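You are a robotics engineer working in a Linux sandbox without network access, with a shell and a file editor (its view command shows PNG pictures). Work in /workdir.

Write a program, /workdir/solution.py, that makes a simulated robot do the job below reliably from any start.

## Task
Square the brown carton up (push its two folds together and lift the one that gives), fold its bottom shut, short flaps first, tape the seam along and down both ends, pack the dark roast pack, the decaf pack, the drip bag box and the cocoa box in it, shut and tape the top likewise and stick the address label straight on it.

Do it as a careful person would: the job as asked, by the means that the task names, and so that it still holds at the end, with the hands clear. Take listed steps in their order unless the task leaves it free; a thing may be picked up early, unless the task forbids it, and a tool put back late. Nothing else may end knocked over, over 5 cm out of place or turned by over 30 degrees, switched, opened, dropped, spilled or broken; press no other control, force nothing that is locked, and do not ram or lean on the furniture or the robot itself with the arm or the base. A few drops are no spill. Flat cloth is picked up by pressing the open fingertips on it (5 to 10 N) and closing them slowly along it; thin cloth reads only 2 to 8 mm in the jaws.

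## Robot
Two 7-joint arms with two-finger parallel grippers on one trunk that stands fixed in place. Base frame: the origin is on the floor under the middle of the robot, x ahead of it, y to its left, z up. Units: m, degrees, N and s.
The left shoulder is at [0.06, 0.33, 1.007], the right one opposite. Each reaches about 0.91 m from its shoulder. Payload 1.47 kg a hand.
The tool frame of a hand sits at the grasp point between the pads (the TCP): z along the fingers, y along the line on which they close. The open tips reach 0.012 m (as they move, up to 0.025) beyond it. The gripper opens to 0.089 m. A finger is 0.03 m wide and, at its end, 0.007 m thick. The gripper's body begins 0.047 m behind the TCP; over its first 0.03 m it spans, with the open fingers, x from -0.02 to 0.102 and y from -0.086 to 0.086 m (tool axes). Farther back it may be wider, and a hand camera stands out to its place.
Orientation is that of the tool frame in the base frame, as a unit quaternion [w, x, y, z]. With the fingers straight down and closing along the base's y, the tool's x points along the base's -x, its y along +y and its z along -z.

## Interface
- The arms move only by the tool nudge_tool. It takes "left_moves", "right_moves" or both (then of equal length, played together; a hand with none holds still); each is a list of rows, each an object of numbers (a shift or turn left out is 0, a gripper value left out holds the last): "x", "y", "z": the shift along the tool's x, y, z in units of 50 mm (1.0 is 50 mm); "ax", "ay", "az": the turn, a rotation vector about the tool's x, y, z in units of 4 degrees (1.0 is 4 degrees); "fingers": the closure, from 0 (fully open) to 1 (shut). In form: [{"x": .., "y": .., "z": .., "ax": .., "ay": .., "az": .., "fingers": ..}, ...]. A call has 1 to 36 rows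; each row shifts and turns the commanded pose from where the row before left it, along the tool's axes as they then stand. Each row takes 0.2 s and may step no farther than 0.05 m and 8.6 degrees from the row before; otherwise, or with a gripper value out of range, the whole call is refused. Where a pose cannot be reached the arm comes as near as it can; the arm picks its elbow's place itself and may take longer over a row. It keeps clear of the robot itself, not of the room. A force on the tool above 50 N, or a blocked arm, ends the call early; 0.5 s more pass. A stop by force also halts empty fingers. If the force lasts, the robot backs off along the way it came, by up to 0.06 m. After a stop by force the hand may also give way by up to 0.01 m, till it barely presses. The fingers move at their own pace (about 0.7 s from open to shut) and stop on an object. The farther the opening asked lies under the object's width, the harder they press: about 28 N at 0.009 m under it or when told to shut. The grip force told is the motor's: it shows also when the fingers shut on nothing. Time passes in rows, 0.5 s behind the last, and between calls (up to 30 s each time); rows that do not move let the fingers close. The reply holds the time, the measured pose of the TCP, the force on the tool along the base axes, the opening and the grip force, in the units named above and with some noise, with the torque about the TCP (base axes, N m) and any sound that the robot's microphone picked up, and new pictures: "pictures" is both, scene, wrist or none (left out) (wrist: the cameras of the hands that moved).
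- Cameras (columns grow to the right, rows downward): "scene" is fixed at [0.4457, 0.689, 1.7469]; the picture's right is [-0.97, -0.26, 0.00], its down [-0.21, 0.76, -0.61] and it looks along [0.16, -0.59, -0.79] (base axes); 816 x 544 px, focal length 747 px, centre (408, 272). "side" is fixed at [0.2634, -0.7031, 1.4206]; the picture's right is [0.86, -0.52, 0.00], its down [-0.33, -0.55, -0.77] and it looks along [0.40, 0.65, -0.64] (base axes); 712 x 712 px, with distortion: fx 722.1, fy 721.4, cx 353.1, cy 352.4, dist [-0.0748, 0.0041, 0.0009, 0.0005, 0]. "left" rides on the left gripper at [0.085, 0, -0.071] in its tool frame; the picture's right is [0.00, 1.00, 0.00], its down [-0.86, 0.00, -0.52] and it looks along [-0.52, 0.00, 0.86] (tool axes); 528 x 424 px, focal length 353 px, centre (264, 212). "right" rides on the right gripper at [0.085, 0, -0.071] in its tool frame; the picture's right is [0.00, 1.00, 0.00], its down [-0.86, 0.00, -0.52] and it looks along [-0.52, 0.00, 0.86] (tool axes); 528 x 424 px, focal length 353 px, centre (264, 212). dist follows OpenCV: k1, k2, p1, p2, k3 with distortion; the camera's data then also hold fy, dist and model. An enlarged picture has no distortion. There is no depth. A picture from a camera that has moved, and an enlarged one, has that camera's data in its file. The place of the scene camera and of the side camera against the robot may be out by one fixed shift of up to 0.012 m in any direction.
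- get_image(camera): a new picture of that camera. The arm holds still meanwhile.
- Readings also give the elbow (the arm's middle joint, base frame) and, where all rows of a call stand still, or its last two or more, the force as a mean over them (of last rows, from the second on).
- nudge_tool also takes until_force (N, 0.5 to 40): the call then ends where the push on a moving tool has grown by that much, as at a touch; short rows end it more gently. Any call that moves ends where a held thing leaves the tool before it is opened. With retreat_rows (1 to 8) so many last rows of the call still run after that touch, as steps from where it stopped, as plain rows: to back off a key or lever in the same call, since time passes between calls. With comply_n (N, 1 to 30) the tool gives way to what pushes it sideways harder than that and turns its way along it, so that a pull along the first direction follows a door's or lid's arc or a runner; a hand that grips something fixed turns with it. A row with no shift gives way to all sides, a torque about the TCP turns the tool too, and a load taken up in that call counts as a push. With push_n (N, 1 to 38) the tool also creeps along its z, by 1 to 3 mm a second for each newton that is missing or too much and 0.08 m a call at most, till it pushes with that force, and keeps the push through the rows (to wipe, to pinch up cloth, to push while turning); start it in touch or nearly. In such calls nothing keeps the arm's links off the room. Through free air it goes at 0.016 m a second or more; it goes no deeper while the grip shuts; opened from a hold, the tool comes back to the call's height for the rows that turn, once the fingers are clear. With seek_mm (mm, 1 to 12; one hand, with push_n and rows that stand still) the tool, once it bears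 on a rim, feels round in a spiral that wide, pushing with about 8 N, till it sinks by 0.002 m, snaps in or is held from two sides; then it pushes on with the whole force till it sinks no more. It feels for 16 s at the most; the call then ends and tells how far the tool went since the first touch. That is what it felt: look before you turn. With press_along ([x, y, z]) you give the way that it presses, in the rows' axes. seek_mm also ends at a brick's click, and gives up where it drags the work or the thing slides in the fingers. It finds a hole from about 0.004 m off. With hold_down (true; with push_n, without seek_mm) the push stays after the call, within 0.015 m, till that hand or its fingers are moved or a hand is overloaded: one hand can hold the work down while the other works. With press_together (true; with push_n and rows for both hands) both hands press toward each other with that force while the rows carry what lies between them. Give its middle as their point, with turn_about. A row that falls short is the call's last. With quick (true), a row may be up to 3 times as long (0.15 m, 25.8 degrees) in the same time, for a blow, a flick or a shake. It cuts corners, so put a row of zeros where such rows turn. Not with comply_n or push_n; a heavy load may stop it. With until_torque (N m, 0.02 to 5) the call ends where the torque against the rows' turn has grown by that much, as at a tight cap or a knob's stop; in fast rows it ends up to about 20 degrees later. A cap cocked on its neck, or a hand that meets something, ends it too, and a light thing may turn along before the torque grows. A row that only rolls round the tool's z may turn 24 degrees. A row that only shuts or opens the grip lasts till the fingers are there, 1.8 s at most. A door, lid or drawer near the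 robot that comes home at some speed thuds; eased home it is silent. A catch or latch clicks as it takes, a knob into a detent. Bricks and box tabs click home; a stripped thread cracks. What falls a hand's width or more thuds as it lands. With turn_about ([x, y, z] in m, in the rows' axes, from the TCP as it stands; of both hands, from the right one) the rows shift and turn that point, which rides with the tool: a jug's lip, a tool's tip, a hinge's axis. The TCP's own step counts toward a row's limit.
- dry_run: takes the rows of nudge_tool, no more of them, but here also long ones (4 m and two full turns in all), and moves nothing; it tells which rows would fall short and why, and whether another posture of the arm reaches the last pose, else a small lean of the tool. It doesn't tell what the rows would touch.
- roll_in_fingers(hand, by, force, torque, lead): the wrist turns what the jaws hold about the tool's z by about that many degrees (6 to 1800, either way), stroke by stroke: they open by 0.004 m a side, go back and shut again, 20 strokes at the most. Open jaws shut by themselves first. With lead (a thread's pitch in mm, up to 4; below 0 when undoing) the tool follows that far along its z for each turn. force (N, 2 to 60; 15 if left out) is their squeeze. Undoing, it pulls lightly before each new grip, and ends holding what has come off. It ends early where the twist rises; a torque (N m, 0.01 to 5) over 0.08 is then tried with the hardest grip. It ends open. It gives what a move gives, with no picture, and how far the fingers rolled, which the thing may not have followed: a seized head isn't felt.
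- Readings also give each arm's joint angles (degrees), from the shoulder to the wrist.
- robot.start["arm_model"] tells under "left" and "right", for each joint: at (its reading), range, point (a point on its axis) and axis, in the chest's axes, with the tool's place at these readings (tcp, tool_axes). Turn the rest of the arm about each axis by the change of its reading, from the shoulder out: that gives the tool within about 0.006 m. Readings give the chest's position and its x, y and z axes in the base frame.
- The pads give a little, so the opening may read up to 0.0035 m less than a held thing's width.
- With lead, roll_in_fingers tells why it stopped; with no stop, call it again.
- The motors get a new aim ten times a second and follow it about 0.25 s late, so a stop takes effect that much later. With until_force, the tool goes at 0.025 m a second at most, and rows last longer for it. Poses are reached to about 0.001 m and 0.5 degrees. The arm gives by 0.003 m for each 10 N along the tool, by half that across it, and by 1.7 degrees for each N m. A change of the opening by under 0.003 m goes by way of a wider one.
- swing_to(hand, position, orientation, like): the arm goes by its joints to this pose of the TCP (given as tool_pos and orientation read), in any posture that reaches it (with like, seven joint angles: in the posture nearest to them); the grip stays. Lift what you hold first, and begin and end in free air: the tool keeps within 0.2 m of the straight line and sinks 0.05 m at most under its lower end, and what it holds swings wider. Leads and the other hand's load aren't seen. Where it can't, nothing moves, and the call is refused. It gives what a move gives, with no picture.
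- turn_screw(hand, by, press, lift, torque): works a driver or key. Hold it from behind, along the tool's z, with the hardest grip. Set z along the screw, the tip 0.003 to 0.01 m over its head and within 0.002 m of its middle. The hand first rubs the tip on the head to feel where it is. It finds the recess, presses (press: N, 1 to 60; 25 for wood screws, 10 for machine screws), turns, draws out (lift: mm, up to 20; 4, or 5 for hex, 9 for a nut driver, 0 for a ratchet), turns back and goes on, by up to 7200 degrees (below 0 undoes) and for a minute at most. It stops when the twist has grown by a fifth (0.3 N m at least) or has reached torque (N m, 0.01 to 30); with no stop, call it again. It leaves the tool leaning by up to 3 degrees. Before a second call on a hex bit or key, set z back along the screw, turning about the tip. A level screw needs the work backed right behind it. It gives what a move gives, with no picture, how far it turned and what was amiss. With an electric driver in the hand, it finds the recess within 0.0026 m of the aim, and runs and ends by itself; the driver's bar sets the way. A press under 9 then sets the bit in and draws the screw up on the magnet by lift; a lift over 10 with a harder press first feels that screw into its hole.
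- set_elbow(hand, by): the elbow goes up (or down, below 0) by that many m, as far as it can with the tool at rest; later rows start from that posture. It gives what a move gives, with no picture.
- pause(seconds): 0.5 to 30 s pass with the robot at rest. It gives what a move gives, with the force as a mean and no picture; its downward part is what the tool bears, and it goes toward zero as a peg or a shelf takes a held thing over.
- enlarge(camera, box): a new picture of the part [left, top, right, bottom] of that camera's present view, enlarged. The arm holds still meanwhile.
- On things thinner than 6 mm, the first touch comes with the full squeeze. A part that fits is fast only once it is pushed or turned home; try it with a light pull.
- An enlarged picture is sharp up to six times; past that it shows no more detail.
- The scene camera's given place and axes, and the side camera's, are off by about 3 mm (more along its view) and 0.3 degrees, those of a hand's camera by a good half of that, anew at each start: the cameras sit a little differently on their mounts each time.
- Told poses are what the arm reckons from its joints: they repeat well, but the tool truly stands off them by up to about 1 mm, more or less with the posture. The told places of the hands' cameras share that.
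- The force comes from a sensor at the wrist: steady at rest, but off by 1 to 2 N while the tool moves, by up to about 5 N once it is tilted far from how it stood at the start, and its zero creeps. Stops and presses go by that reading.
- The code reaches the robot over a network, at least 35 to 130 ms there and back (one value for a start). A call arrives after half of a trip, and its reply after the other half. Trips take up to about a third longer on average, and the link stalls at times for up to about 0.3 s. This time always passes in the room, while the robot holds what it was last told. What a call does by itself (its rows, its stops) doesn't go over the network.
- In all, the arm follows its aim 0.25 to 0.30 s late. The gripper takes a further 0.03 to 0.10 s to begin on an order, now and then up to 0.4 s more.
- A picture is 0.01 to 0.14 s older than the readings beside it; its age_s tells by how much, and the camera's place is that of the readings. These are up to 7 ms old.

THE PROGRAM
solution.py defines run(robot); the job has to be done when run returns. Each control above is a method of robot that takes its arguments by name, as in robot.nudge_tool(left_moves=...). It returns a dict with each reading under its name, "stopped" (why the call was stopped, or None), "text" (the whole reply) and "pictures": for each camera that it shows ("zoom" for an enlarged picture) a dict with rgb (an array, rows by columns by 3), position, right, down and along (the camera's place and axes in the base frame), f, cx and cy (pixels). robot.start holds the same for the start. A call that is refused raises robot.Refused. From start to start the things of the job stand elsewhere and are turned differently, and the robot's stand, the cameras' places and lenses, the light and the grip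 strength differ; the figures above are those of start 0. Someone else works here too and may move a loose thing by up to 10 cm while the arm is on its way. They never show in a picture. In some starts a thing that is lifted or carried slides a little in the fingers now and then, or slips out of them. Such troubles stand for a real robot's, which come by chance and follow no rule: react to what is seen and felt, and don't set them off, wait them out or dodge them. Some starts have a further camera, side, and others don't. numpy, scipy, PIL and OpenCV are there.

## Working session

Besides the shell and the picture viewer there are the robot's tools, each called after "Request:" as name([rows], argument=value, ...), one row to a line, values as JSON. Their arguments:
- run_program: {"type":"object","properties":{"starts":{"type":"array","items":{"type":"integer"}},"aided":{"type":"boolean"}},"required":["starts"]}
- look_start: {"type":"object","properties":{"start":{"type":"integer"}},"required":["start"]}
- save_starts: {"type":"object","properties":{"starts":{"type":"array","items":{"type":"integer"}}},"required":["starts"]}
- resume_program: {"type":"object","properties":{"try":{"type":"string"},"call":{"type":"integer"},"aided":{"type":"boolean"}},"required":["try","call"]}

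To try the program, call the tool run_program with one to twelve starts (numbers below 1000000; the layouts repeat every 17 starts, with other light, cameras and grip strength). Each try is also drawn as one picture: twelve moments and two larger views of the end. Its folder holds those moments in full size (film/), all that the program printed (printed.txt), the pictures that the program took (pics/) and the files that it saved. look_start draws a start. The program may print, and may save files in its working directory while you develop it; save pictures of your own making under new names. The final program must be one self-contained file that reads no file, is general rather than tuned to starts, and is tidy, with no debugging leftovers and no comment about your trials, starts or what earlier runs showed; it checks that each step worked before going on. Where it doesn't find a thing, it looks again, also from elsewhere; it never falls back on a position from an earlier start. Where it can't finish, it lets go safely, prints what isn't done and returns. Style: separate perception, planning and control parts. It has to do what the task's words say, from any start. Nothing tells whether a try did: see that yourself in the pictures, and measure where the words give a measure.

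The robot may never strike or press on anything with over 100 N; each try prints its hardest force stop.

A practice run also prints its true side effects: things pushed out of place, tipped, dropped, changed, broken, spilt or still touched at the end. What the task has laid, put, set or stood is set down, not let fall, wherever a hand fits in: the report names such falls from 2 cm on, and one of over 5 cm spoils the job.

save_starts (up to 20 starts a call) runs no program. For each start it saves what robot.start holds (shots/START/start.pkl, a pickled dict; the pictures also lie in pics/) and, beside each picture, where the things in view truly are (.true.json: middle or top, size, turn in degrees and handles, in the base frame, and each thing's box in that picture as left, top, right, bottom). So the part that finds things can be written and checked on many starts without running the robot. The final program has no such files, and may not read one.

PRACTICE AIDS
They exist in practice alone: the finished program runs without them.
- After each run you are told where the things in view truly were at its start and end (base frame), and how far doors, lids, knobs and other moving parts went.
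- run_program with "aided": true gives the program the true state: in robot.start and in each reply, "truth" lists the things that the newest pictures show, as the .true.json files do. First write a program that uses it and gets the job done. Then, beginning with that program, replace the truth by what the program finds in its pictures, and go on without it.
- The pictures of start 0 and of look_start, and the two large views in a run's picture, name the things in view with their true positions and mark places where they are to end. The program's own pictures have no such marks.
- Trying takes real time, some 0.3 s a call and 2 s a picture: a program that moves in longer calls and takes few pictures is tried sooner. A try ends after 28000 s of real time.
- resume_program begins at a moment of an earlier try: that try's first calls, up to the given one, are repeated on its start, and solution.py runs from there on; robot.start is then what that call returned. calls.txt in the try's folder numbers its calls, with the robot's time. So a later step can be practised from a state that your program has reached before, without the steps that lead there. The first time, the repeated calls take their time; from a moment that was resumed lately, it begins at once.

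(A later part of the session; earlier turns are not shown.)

```bash
cd /workdir; sed -n 1,560p solution.py
```

```text
"""Erect a carton, tape its bottom, pack four goods in it, tape its top and label it.

The parts, in order: measures and geometry, perception, planning, control, looking, and the job.
Lengths are in metres, angles in degrees, forces in newtons, and places in the base frame.
"""
import math
import re
from contextlib import suppress
from copy import copy
from functools import partial
from itertools import product

import cv2
import numpy as np
from scipy.optimize import least_squares
from scipy.spatial.transform import Rotation

# ----------------------------------------------------------------------------------------------
# Measures and geometry
# ----------------------------------------------------------------------------------------------
X, Y, Z = np.eye(3)
SIGNS = np.array([[i, j, k] for i in (-1, 1) for j in (-1, 1) for k in (-1, 1)])
RING = np.array([[-1, -1, 0], [1, -1, 0], [1, 1, 0], [-1, 1, 0]])
HANDS = ('left', 'right')
SIDE = {'left': 1, 'right': -1}
TABLE, TABLE_EDGE = 0.74, 0.49

LONG, SHORT, FLAP, CARD = 0.22, 0.19, 0.095, 0.0035     # inner wall lengths, flap depth, thickness
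LONG_HINGE, SHORT_HINGE = 0.056, 0.052                  # heights of the flaps' creases over mid-wall
END, FLANK = LONG / 2 + CARD, SHORT / 2 + CARD          # outer faces, from the carton's middle
LID, RIM = LONG_HINGE + CARD / 2, LONG_HINGE + FLAP     # a shut and an open end, from the middle

GOODS = {'dark roast pack': (0.100, 0.055, 0.044), 'decaf pack': (0.100, 0.055, 0.044),
         'drip bag box': (0.085, 0.055, 0.040), 'cocoa box': (0.075, 0.050, 0.042)}
LABEL_LENGTH, LABEL_WIDTH, FEEDER_TOP = 0.110, 0.092, 0.815

# The gun's frame lies in the axis of its roll: x toward the nose, z up as it lies.
GUN_GRIP = np.array([-0.079, -0.026, 0.006])
GUN_ROLLER = np.array([0.106, -0.059, 0.001])
GUN_MIDDLE, ROLLER_RADIUS = TABLE + 0.029, 0.012

FULL_WIDTH, TIP = 0.0888, 0.0245                        # open jaws; shut fingertips beyond the TCP
TIP_CORNERS = np.array([[i * x, j * y, z] for x, y, z in ((0.016, 0.006, TIP), (0.008, 0.013, 0.015))
                        for i in (-1, 1) for j in (-1, 1)])
CAMERA_POINT = np.array([0.085, 0.0, -0.071])           # a hand's camera, in the tool frame
CAMERA_AXES = np.array([[0.0, 1.0, 0.0], [-0.855, 0.0, -0.519], [-0.519, 0.0, 0.855]]).T


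class Trouble(Exception):
    """A step did not go as it should."""


class OutOfReach(Trouble):
    """An arm has fallen short of its pose."""


class GivenUp(Exception):
    """More tries at a step are of no use."""


def cos(degrees):
    return math.cos(math.radians(degrees))


def sin(degrees):
    return math.sin(math.radians(degrees))


def unit(v):
    return np.asarray(v, float) / np.linalg.norm(v)


def wrap(degrees, period=360):
    return (degrees + period / 2) % period - period / 2


def heading(azimuth):
    return np.array([cos(azimuth), sin(azimuth), 0.0])


def azimuth_of(v):
    return math.degrees(math.atan2(v[1], v[0]))


def rot(axis, degrees):
    return Rotation.from_rotvec(unit(axis) * math.radians(degrees)).as_matrix()


def frame(z, x):
    """The axes (as columns) with this z and with x as near as can be to the one given."""
    z = unit(z)
    x = unit(x - z * (x @ z))
    return np.column_stack([x, np.cross(z, x), z])


def ramp(value, *knots):
    """The piecewise straight function through the (input, output) knots."""
    return float(np.interp(value, *zip(*knots)))


def sweep(start, end, step):
    """Values after start up to end, no farther apart than step."""
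    return np.linspace(start, end, 1 + max(1, math.ceil(abs(end - start) / step)))[1:]


def tip_length(width):
    """How far the fingertips reach beyond the TCP at this opening."""
    return TIP + 0.070 * width - 2.364 * width ** 2


class Place:
    """Where a thing is: a point of it and its axes, turned by yaw, pitched about y, rolled about x."""

    def __init__(self, point, yaw, pitch=0.0, roll=0.0):
        self.point, self.yaw, self.pitch, self.roll = np.array(point, float), float(yaw), float(pitch), roll
        self.axes = Rotation.from_euler('ZYX', (yaw, pitch, roll), degrees=True).as_matrix()
        self.x, self.y, self.z = self.axes.T

    def at(self, x=0.0, y=0.0, z=0.0):
        return self.point + self.axes @ (x, y, z)

    def lifted(self, height):
        return Place(self.point + height * Z, self.yaw, self.pitch)

    def gap_to(self, other):
        return float(np.linalg.norm((self.point - other.point)[:2]))


class Block(Place):
    """A box round a place, of this length, width and height."""

    def __init__(self, point, yaw, size):
        super().__init__(point, yaw)
        self.size = np.array(size, float)
        self.top = self.point[2] + self.size[2] / 2

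    @classmethod
    def standing(cls, point, yaw, size):
        return cls((point[0], point[1], TABLE + size[2] / 2), yaw, size)

    def moved(self, shift):
        return Block(self.point + shift, self.yaw, self.size)

    def corners(self):
        return self.point + (SIGNS * self.size / 2) @ self.axes.T

    def outline(self):
        """Points round its foot."""
        edges = np.concatenate([np.linspace(a, b, 8, endpoint=False) for a, b in zip(RING, np.roll(RING, -1, 0))])
        return self.point * (1, 1, 0) + (edges * self.size / 2) @ self.axes.T + (TABLE + 0.003) * Z

    def distance(self, points):
        """How far the nearest of the points stays from it."""
        return float((np.abs((points - self.point) @ self.axes) - self.size / 2).max(-1).min())

    def clearance(self, other):
        return min(self.distance(other.outline()), other.distance(self.outline()))


# ----------------------------------------------------------------------------------------------
# Perception: things are found by colour, and placed by fitting the outline of a model of them
# ----------------------------------------------------------------------------------------------
# Each colour: its hue, how far the hue may be off, and the least and the most saturation.
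COLOURS = {'card': (32, 8, 0.27, 0.62), 'tape': (29, 7, 0.58, 1.0), 'carton': (31, 8, 0.27, 1.0),
           'red': (3, 13, 0.2, 1.0), 'green': (136, 32, 0.16, 1.0), 'blue': (217, 16, 0.3, 1.0),
           'yellow': (42, 5.5, 0.52, 1.0), 'gun': (13, 23, 0.56, 1.0)}
GOOD_COLOURS = dict(zip(GOODS, ('red', 'green', 'blue', 'yellow')))


class View:
    """A picture from a hand's camera. Grey is how the table looks to that camera."""

    def __init__(self, picture, width, grey=None):
        self.eye, self.focal = np.array(picture['position']), picture['f']
        self.axes = np.column_stack([picture[name] for name in ('right', 'down', 'along')])
        self.centre = np.array([picture['cx'], picture['cy']]) - 0.5
        rgb = cv2.GaussianBlur(np.asarray(picture['rgb'], np.float32), (0, 0), 0.8)
        self.clear = self._past_fingers(rgb.shape[:2], width)
        self.grey = self._table_grey(rgb) if grey is None else grey
        self.rgb = (rgb / self.grey).astype(np.float32)
        self.hue, self.saturation, self.value = cv2.split(cv2.cvtColor(self.rgb, cv2.COLOR_RGB2HSV))
        self.shares = {}

    def _past_fingers(self, shape, width):
        clear = np.ones(shape, np.uint8)
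        outline = [(-0.002, tip_length(width) + 0.003), (0.016, tip_length(width) + 0.003), (0.032, -0.012),
                   (0.05, -0.045), (-0.012, -0.045)]
        for side in (-1, 1):
            points = [(x, side * (width / 2 + y), z) for x in (-0.02, 0.02) for y, z in outline]
            rays = (points - CAMERA_POINT) @ CAMERA_AXES
            pixels = rays[:, :2] / rays[:, 2:] * self.focal + self.centre
            cv2.fillConvexPoly(clear, cv2.convexHull(pixels.astype(np.int32)), 0)
        return clear

    def _table_grey(self, rgb):
        spots = [(x, y, TABLE) for x in np.linspace(0.52, 0.84, 17) for y in np.linspace(-0.6, 0.55, 58)]
        pixels = self.project(np.array(spots))
        colours = self.sample(rgb, pixels[self.shows(pixels)])
        return np.median(colours[np.ptp(colours, axis=1) < 0.27 * colours.max(1)], 0)

    def without(self, points):
        """The view but for the part that a convex thing with these corners hides."""
        view = copy(self)
        view.clear = cv2.fillConvexPoly(self.clear.copy(), cv2.convexHull(self.project(points).astype(np.int32)), 0)
        return view

    def project(self, points):
        rays = (points - self.eye) @ self.axes
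        return rays[..., :2] / np.maximum(rays[..., 2:], 0.01) * self.focal + self.centre

    def on_plane(self, pixels, height):
        rays = np.column_stack([(pixels - self.centre) / self.focal, np.ones(len(pixels))]) @ self.axes.T
        return self.eye + rays * (height - self.eye[2]) / np.minimum(rays[:, 2:], -0.01)

    @staticmethod
    def sample(image, pixels):
        shape = pixels.shape[:-1] + image.shape[2:]
        if not pixels.size:
            return np.zeros(shape)
        maps = pixels.astype(np.float32).reshape(len(pixels), -1, 2)
        return cv2.remap(image, maps, None, cv2.INTER_LINEAR).reshape(shape)

    def shows(self, pixels):
        return self.sample(self.clear, pixels) > 0

    def share(self, colour):
        """How much each pixel is of this colour, from 0 to 1."""
        if colour not in self.shares:
            if colour == 'white':
                margins = [(self.value - 1.4) / 0.5, (0.2 - self.saturation) / 0.1]
            else:
                hue, spread, least, most = COLOURS[colour]
                margins = [(1 - np.abs(wrap(self.hue - hue)) / spread) * 2, (self.saturation - least) / 0.14,
                           (most + 0.05 - self.saturation) / 0.1, (self.value - 0.1) / 0.1]
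            self.shares[colour] = (np.clip(np.min(margins, 0) + 0.5, 0, 1) * self.clear).astype(np.float32)
        return self.shares[colour]

    def cover(self, colour, points):
        """The share of this colour at those of the points that the view shows."""
        pixels = self.project(np.array(points))
        return self.sample(self.share(colour), pixels[self.shows(pixels)])

    def patches(self, colour, height, least, most, thinnest=1):
        """The patches of a colour over the table, each as points at this height, that have an
        area between least and most; the largest come first. Thinnest is in pixels."""
        mask = cv2.morphologyEx((self.share(colour) > 0.5).astype(np.uint8), cv2.MORPH_CLOSE, np.ones((3, 3), np.uint8))
        mask = cv2.morphologyEx(mask, cv2.MORPH_OPEN, np.ones((thinnest, thinnest), np.uint8))
        found = []
        for contour in cv2.findContours(mask, cv2.RETR_EXTERNAL, cv2.CHAIN_APPROX_SIMPLE)[0]:
            if len(contour) > 3:
                points = self.on_plane(cv2.convexHull(contour)[:, 0], height)
                area, (x, y, _) = cv2.contourArea(points[:, :2].astype(np.float32)), points.mean(0)
                if least < area < most and 0.42 < x < 1.02 and abs(y) < 0.76:
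                    found.append((area, points))
        return [points for _, points in sorted(found, key=lambda patch: -patch[0])[:4]]


def bounds(points):
    """The middle, and the azimuth of the long side, of the least rectangle round level points."""
    middle, (first, second), angle = cv2.minAreaRect((points[:, :2] * 1000).astype(np.float32))
    return middle[0] / 1000, middle[1] / 1000, angle + (90 if second > first else 0)


def outline_samples(view, solids):
    """Spots along the common outline of convex solids: the weights that make each of them from
    the solids' corners, and the outward normals in the picture."""
    corners = view.project(np.concatenate(solids))
    firsts = np.cumsum([0] + [len(solid) for solid in solids])
    hulls = [first + cv2.convexHull(corners[first:last].astype(np.float32), returnPoints=False)[:, 0]
             for first, last in zip(firsts, firsts[1:])]
    edges = [(corners[hull], np.roll(corners[hull], -1, 0) - corners[hull]) for hull in hulls]
    outward = [along[:, ::-1] * (1, -1) / (1e-9 + np.linalg.norm(along, axis=1)[:, None]) for _, along in edges]
    weights, normals, identity = [], [], np.eye(len(corners))
    spacing = max(3, np.ptp(np.clip(corners, 0, 530), axis=0).max() / 40)
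    for hull, (_, along), out in zip(hulls, edges, outward):
        for start, end, length, normal in zip(hull, np.roll(hull, -1), np.linalg.norm(along, axis=1), out):
            count = min(100, round(length / spacing))
            t = (np.arange(count)[:, None] + 0.5) / max(count, 1)
            weights.append((1 - t) * identity[start] + t * identity[end])
            normals.append(np.tile(normal, (count, 1)))
    weights, normals = np.concatenate(weights), np.concatenate(normals)
    pixels = view.project(weights @ np.concatenate(solids))
    keep = view.shows(pixels + 4 * normals) & view.shows(pixels - 4 * normals)
    for (starts, _), out in zip(edges, outward):
        for beyond in (1.5, 4):
            keep &= ((pixels + beyond * normals) @ out.T - (starts * out).sum(1)).max(1) > 0
    return weights[keep], normals[keep], pixels[keep]


def edge_offsets(view, colour, pixels, normals, reach):
    """How far along each normal the colour ends, and whether it clearly does."""
    steps = np.arange(-reach - 3, reach + 4)
    lines = pixels[:, None] + steps[:, None] * normals[:, None]
    share, rgb = view.sample(view.share(colour), lines), np.sqrt(view.sample(view.rgb, lines))
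    fall = (share[:, :-6] + share[:, 1:-5] - share[:, 5:-1] - share[:, 6:]) / 2
    change = np.linalg.norm(rgb[:, 2:] - rgb[:, :-2], axis=2)
    strength = np.maximum(fall, 0) * np.sqrt(change[:, 2:-2]) * view.shows(lines[:, 6:])
    rows, best = np.arange(len(pixels)), (strength / (1 + (steps[3:-3] / reach) ** 2 / 2)).argmax(1)
    before, peak, after = (change[rows, best + k] for k in (1, 2, 3))
    fine = np.clip((after - before) / np.maximum(2 * (2 * peak - before - after), 1e-3), -1, 1)
    return best - reach + fine, (fall[rows, best] > 0.35) & (strength[rows, best] > 0)


def fit_outline(views, colour, model, start, slack, reaches=(10, 5, 3)):
    """Move the model's values from start until its outline follows the colour's edge; slack is how
    far each may be off. Gives the values and the share of the outline that is borne out."""
    start, slack = np.array(start, float), np.array(slack, float)
    values, change, support = start, np.zeros(len(start)), 0.0
    for reach in reaches:
        marks, count = [], 0
        for view in views:
            weights, normals, pixels = outline_samples(view, model(values))
            count += len(pixels)
            if len(pixels):
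                offsets, clear = edge_offsets(view, colour, pixels, normals, reach)
                marks.append((view, weights[clear], normals[clear], (pixels + offsets[:, None] * normals)[clear]))
        if sum(len(mark[1]) for mark in marks) < 20:
            return values, 0.0

        def misses(scaled):
            moved = np.concatenate(model(start + scaled * slack))
            return np.concatenate([((view.project(weights @ moved) - edges) * normals).sum(1)
                                   for view, weights, normals, edges in marks] + [scaled])

        fit = least_squares(misses, change, loss='cauchy', f_scale=reach / 3, max_nfev=10)
        values, change = start + fit.x * slack, fit.x
        corners = np.concatenate(model(values))
        allowed = np.concatenate([1.0 + 0.0025 * view.focal / np.linalg.norm(weights @ corners - view.eye, axis=1)
                                  for view, weights, _, _ in marks])
        support = float((np.abs(fit.fun[:-len(start)]) < allowed).sum() / count)
    return values, support


def best_fit(fits, least):
    """The values of the best of several fits, or None if even that is poor."""
    values, support = max(fits, key=lambda fit: fit[1], default=(None, 0))
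    return values if support > least else None


PLACE_SLACK = (0.05, 0.05, 40)


def find_block(views, colour, size, height, starts, rounding=0.0):
    def model(values):
        return [Block((*values[:2], height), values[2], np.subtract(size, rounding)).corners()]

    fits = [fit_outline(views, colour, model, start, PLACE_SLACK) for start in starts]
    return [(Block((*values[:2], height), values[2], size), support) for values, support in fits]


def flat_solids(values):
    """The flat carton: its walls, the flaps on its left and the thicker ones on its right."""
    flat = Place((*values[:2], TABLE), values[2])
    return [Block(flat.at(0, y, z), flat.yaw, size).corners()
            for y, z, size in ((-0.0015, 0.004, (2 * LONG_HINGE, 0.411, 0.006)), (0.0997, 0.004, (0.301, 0.199, 0.006)),
                               (-0.0967, 0.008, (0.302, 0.213, 0.008)))]


def find_flat(views):
    patches = [patch for view in views for patch in view.patches('card', TABLE + 0.008, 0.02, 0.2, 21)
               if patch[:, 0].mean() > TABLE_EDGE and abs(patch[:, 1].mean()) < 0.5]
    if not patches:
        return None
    starts = [bounds(points) for points in [np.concatenate(patches)] + patches]
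    values = best_fit([fit_outline(views, 'card', flat_solids, (x, y, wrap(yaw, 90)), PLACE_SLACK)
                       for x, y, yaw in starts], 0.6)
    return None if values is None else Block.standing(values, values[2], (2 * RIM, LONG + SHORT + CARD, 0.012))


def find_good(views, name, near=None, floors=(TABLE,)):
    """The good, on whichever face it lies; most likely it is as expected or on its broad face."""
    colour, (length, width, height) = GOOD_COLOURS[name], GOODS[name]
    rounding = (0.0035, 0.0025, 0.001) if 'pack' in name else 0.001
    starts = [bounds(patch) for view in views for patch in view.patches(colour, floors[0] + 0.03, 0.0015, 0.03)]
    starts = [(x, y, yaw + turn) for x, y, yaw in starts for turn in (0, 60, 120)]
    guesses = [] if near is None else [(near.size, near.point[2], [(*near.point[:2], near.yaw)], 0.15)]
    for size, bonus in (((length, width, height), 0.1), ((length, height, width), 0), ((height, width, length), 0)):
        guesses += [(size, floor + size[2] / 2, starts, bonus) for floor in floors]
    fits = []
    for *guess, bonus in guesses:
        if best_fit(fits, 0.87) is None:
            fits += [(good, support + bonus) for good, support in find_block(views, colour, *guess, rounding)]
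    return best_fit(fits, 0.65)


def find_label(views, height=FEEDER_TOP):
    """The label, lying level at this height; its x points away from the robot."""
    starts = [bounds(patch) for view in views for patch in view.patches('white', height, 0.007, 0.014)]
    label = best_fit(find_block(views, 'white', (LABEL_LENGTH, LABEL_WIDTH, 0.0004), height, starts), 0.6)
    return None if label is None else Place(label.point, wrap(label.yaw, 180))


DISC = np.array([heading(azimuth) for azimuth in range(0, 360, 15)])
GUN_HANDLE = Block((-0.124, GUN_GRIP[1], 0), 0, (0.128, 0.02, 0.03))


def gun_solids(values):
    """The red parts of a gun that lies on its side plate: the hub of its roll and its handle."""
    gun = Place((*values[:2], GUN_MIDDLE), values[2])
    return [0.0376 * DISC + gun.at(-0.0018, 0.0011, 0.028), gun.point + GUN_HANDLE.corners() @ gun.axes.T]


def find_gun(views, near=None):
    starts = [] if near is None else [(*near.point[:2], near.yaw)]
    for view in views:
        for patch in view.patches('red', GUN_MIDDLE + 0.028, 0.003, 0.006):
            places = [Place((*bounds(patch)[:2], GUN_MIDDLE + 0.015), yaw) for yaw in range(-180, 180, 6)]
            handles = [[place.at(x, GUN_GRIP[1]) for x in sweep(-0.06, -0.18, 0.01)] for place in places]
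            gun = places[np.argmax([view.cover('red', handle).sum() for handle in handles])]
            starts.append((*gun.point[:2], gun.yaw))
    values = best_fit([fit_outline(views, 'red', gun_solids, start, PLACE_SLACK) for start in starts], 0.6)
    return None if values is None else Place((*values[:2], GUN_MIDDLE), values[2])


# How the gun can come to rest: the height of its roll's middle, its pitch and its roll.
GUN_RESTS = ((0.029, 0, 0), (0.027, 0, 180), (0.054, -21, -90), (0.054, 50, -90), (0.058, -7, 90))
GUN_PARTS = [np.concatenate([middle + radius * DISC + side * 0.024 * Z for side in (-1, 1)])
             for middle, radius in ((0 * X, 0.054), (GUN_ROLLER, ROLLER_RADIUS))] + [GUN_HANDLE.corners()]
PLATE_CORNERS = np.array([(x, y, -0.028) for x, y in ((-0.074, 0.018), (0.033, 0.015), (0.118, -0.06), (-0.074, -0.04))])


def find_fallen_gun(views, near=None):
    """The gun however it lies, from its roll, its roller and its handle."""
    def model(values):
        gun = Place(values[:3], *values[3:])
        return [gun.point + part @ gun.axes.T for part in GUN_PARTS]

    def handle_seen(gun):
        return sum(view.cover('red', [gun.at(x, GUN_GRIP[1]) for x in sweep(-0.08, -0.18, 0.01)]).sum() for view in views)

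    def fit(start):
        slack = 0.05, 0.05, 0.01, 40, 8, 8
        values, _ = fit_outline(views, 'gun', model, start, slack, (24, 12))
        gun = Place(values[:3], *values[3:])
        plate = gun.point + PLATE_CORNERS @ gun.axes.T
        past_plate = [view.without(plate) if (view.eye - plate[0]) @ gun.z < 0 else view for view in views]
        return fit_outline(past_plate, 'gun', model, values, slack, (8, 5, 3))

    starts = [] if near is None else [(*near.point, near.yaw, near.pitch, near.roll)]
    for height, *turns in GUN_RESTS:
        rolls = [bounds(patch)[:2] for view in views for patch in view.patches('gun', TABLE + height, 0.002, 0.04, 11)]
        tries = [(x, y, TABLE + height, yaw, *turns) for x, y in rolls for yaw in range(-180, 180, 8)]
        starts += sorted(tries, key=lambda values: -handle_seen(Place(values[:3], *values[3:])))[:4]
    values = best_fit(map(fit, starts), 0.55)
    return None if values is None else Place(values[:3], *values[3:])


class Shape:
    """A state of the carton: the height of its middle, the angle of its lower flaps, and those of
    the upper ones (the left long, the right long and both short flaps)."""

    SLACK = {0: 2, 51: 8, 90: 0}        # how far a flap that is open, sprung back or shut may be off

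    def __init__(self, middle, lower, left, right, short, lying=False):
        self.middle, self.lower, self.lying = TABLE + middle, lower, lying
        self.upper = left, right, short, short
        self.slack = [self.SLACK[angle] for angle in self.upper]

    def solids(self, values):
        x, y, yaw, skew = values[:4]
        if self.lying:
            short, axis = heading(yaw + 90), -heading(yaw)
            long = Z * cos(skew) - short * sin(skew)
        else:
            long, short, axis = heading(yaw), heading(yaw + 90 + skew), Z
        middle = np.array([x, y, self.middle])
        solids = [middle + SIGNS @ (long * END, short * FLANK, axis * LONG_HINGE)]
        walls = [(side * out, along * (length / 2 - 0.002), side * out * (across + CARD) / 2, hinge)
                 for out, along, length, across, hinge in ((short, long, LONG, SHORT, LONG_HINGE),
                                                           (long, short, SHORT, LONG, SHORT_HINGE)) for side in (1, -1)]
        for up, angles in ((axis, values[4:]), (-axis, [self.lower] * 4)):
            for (out, half, wall, hinge), angle in zip(walls, angles):
                flap = (up * cos(angle) - out * sin(angle)) * FLAP / 2
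                face = (up * sin(angle) + out * cos(angle)) * CARD / 2
                solids.append(middle + wall + up * hinge + flap + SIGNS @ (half, flap, face))
        return solids


class Opening:
    """The bottom or the top of the carton: the shapes that it goes through while it faces up."""

    def __init__(self, name, middle, lower):
        self.name = name
        self.open, self.half_folded = Shape(middle, lower, 0, 0, 0), Shape(middle, lower, 0, 51, 90)
        self.folded, self.shut = Shape(middle, lower, 51, 51, 90), Shape(middle, lower, 90, 90, 90)


TUBE = Shape(END, 0, 0, 0, 0, lying=True)
BOTTOM, TOP = Opening('bottom', RIM, 0), Opening('top', LID, 90)


class Carton(Place):
    """The carton as seen: skew is how far its walls are off square, and flaps holds the angle of
    the upper long flap on each hand's side."""

    def __init__(self, shape, values):
        super().__init__((*values[:2], shape.middle), values[2], -90 if shape.lying else 0)
        self.shape, self.skew, self.flaps = shape, values[3], dict(zip(HANDS, values[4:]))


def find_carton(views, guesses):
    """The carton, from guesses (shape, place) of which the first is the likeliest. If it is not
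    there, it is sought where there is card to be seen, and round about."""
    fits, (shape, near) = [], guesses[0]
    card = [(*bounds(patch)[:2], 0) for view in views for patch in view.patches('carton', shape.middle, 0.03, 0.4, 21)]
    for shift in [0 * X] + [spot - near.point for spot in card] + [0.07 * heading(way) for way in range(0, 360, 60)]:
        for rank, (shape, near) in enumerate(guesses):
            start, slack = (*(near.point + shift)[:2], near.yaw, 0, *shape.upper), (0.05, 0.05, 20, 10, *shape.slack)
            values, support = fit_outline(views, 'carton', shape.solids, start, slack, (30, 16, 8, 4, 3))
            fits.append((Carton(shape, values), support - 0.08 * (rank > 0)))
        if best_fit(fits, 0.78) is not None:
            break
    return best_fit(fits, 0.55)


CLEAR_TAPE, FAINT_TAPE = 0.2, 0.025      # least contrasts of tape, and of tape seen under glare


def strip_contrast(view, start, end, across):
    """How much a strip differs in tint from the card on both sides of it, in its poorest centimetre."""
    parts = math.ceil(np.linalg.norm(end - start) / 0.01)

    def tint(offset):
        logs = np.log(view.sample(view.rgb, view.project(np.linspace(start, end, 8 * parts) + offset * across)) + 0.02)
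        return (logs - logs.mean(1, keepdims=True)).reshape(parts, 8, 3).mean(1)

    card = (tint(-0.045) + tint(0.045)) / 2
    return min(np.linalg.norm(tint(offset) - card, axis=1).min() for offset in (-0.008, 0.008))


def tape_on_seam(box, view):
    return strip_contrast(view, box.at(0.008 - END, 0, LID), box.at(END - 0.008, 0, LID), box.y)


def tape_on_leg(box, view, end, up=1):
    """The contrast of tape on an end wall, next to its upper or lower edge."""
    return strip_contrast(view, box.at(end * END, 0, up * (LID - 0.014)), box.at(end * END, 0, up * (LID - 0.036)), box.y)


# ----------------------------------------------------------------------------------------------
# Planning: poses (point, axes) of the hands and paths made of them
# ----------------------------------------------------------------------------------------------
# The carton is worked on with its seam aslant: so the gun meets both end walls nearly head-on,
# within reach of the right arm, and the left arm stays out of its way.
WORK_YAW = -42.0
WORK_PLAY = 0.035, 8                    # how far and by how much of a turn it may stand off
START_LEG, END_LEG = 0.048, 0.042       # how far down the end walls the roller goes
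SHOULDERS = {hand: np.array([0.06, 0.33 * SIDE[hand], 1.007]) for hand in HANDS}
READY_POSTURE = [0.0, -33.0, 0.0, 135.0, 0.0, 58.0, 0.0]        # joint angles of either arm
ELBOW_OUT_POSTURE = [-35.0, 40.0, 45.0, 80.0, 80.0, 35.0, 100.0]   # of the right arm, before taping


def work_place(label):
    """Where the carton stands: before the robot, with room for a good between it and the feeder."""
    return Place((0.608, np.clip(label.point[1] - 0.31, -0.072, -0.036), TABLE), WORK_YAW)


def is_near(place, other, gap, turn):
    return place.gap_to(other) < gap and abs(wrap(place.yaw - other.yaw)) < turn
```

```bash
cd /workdir; sed -n 1894p solution.py; sed -n 2095p solution.py; diff src_077/solution_clean.py solution.py
```

```text
        return depth
        arms.go('left', label_hold(label, 17, 0, 0.003), step=0.01)
502,504c502,506
<     """The carton, from guesses (shape, place) of which the first is the likeliest."""
<     fits = []
<     for shift in [0 * X] + [0.07 * heading(azimuth) for azimuth in range(0, 360, 60)]:
---
>     """The carton, from guesses (shape, place) of which the first is the likeliest. If it is not
>     there, it is sought where there is card to be seen, and round about."""
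>     fits, (shape, near) = [], guesses[0]
>     card = [(*bounds(patch)[:2], 0) for view in views for patch in view.patches('carton', shape.middle, 0.03, 0.4, 21)]
>     for shift in [0 * X] + [spot - near.point for spot in card] + [0.07 * heading(way) for way in range(0, 360, 60)]:
703a706,710
> def letting_up(hinge):
>     """The fingertips follow the wall as it springs back, and leave it over its upper fold."""
>     return [bending(hinge, angle, ramp(angle, (82, 0.27), (106, 0.222), (122, 0.2))) for angle in sweep(OVERBEND, 82, 4)]
> 
> 
1395,1396c1402,1403
<         self.arms.home()
<         views = self.views_from({'right': table_view('right', 0.35)})[:]
---
>         def past_carton(views):
>             return [view.without(carton_block(self.box, LID + 0.01).corners()) for view in views]
1400c1407
<             return find_fallen_gun(views) or find_fallen_gun(new_views)
---
>             return find_fallen_gun(past_carton(views)) or find_fallen_gun(past_carton(new_views))
1401a1409,1410
>         self.arms.home()
>         views = self.views_from({'right': table_view('right', 0.35)})[:]
1409c1418
<         return find_fallen_gun(close, rough) or rough
---
>         return find_fallen_gun(past_carton(close), rough) or rough
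1586c1595
<         arms.go('left', *[bending(self.hinge, angle) for angle in sweep(OVERBEND, 62, 4)], beside_wall(self.hinge, 62))
---
>         arms.go('left', *letting_up(self.hinge))
```

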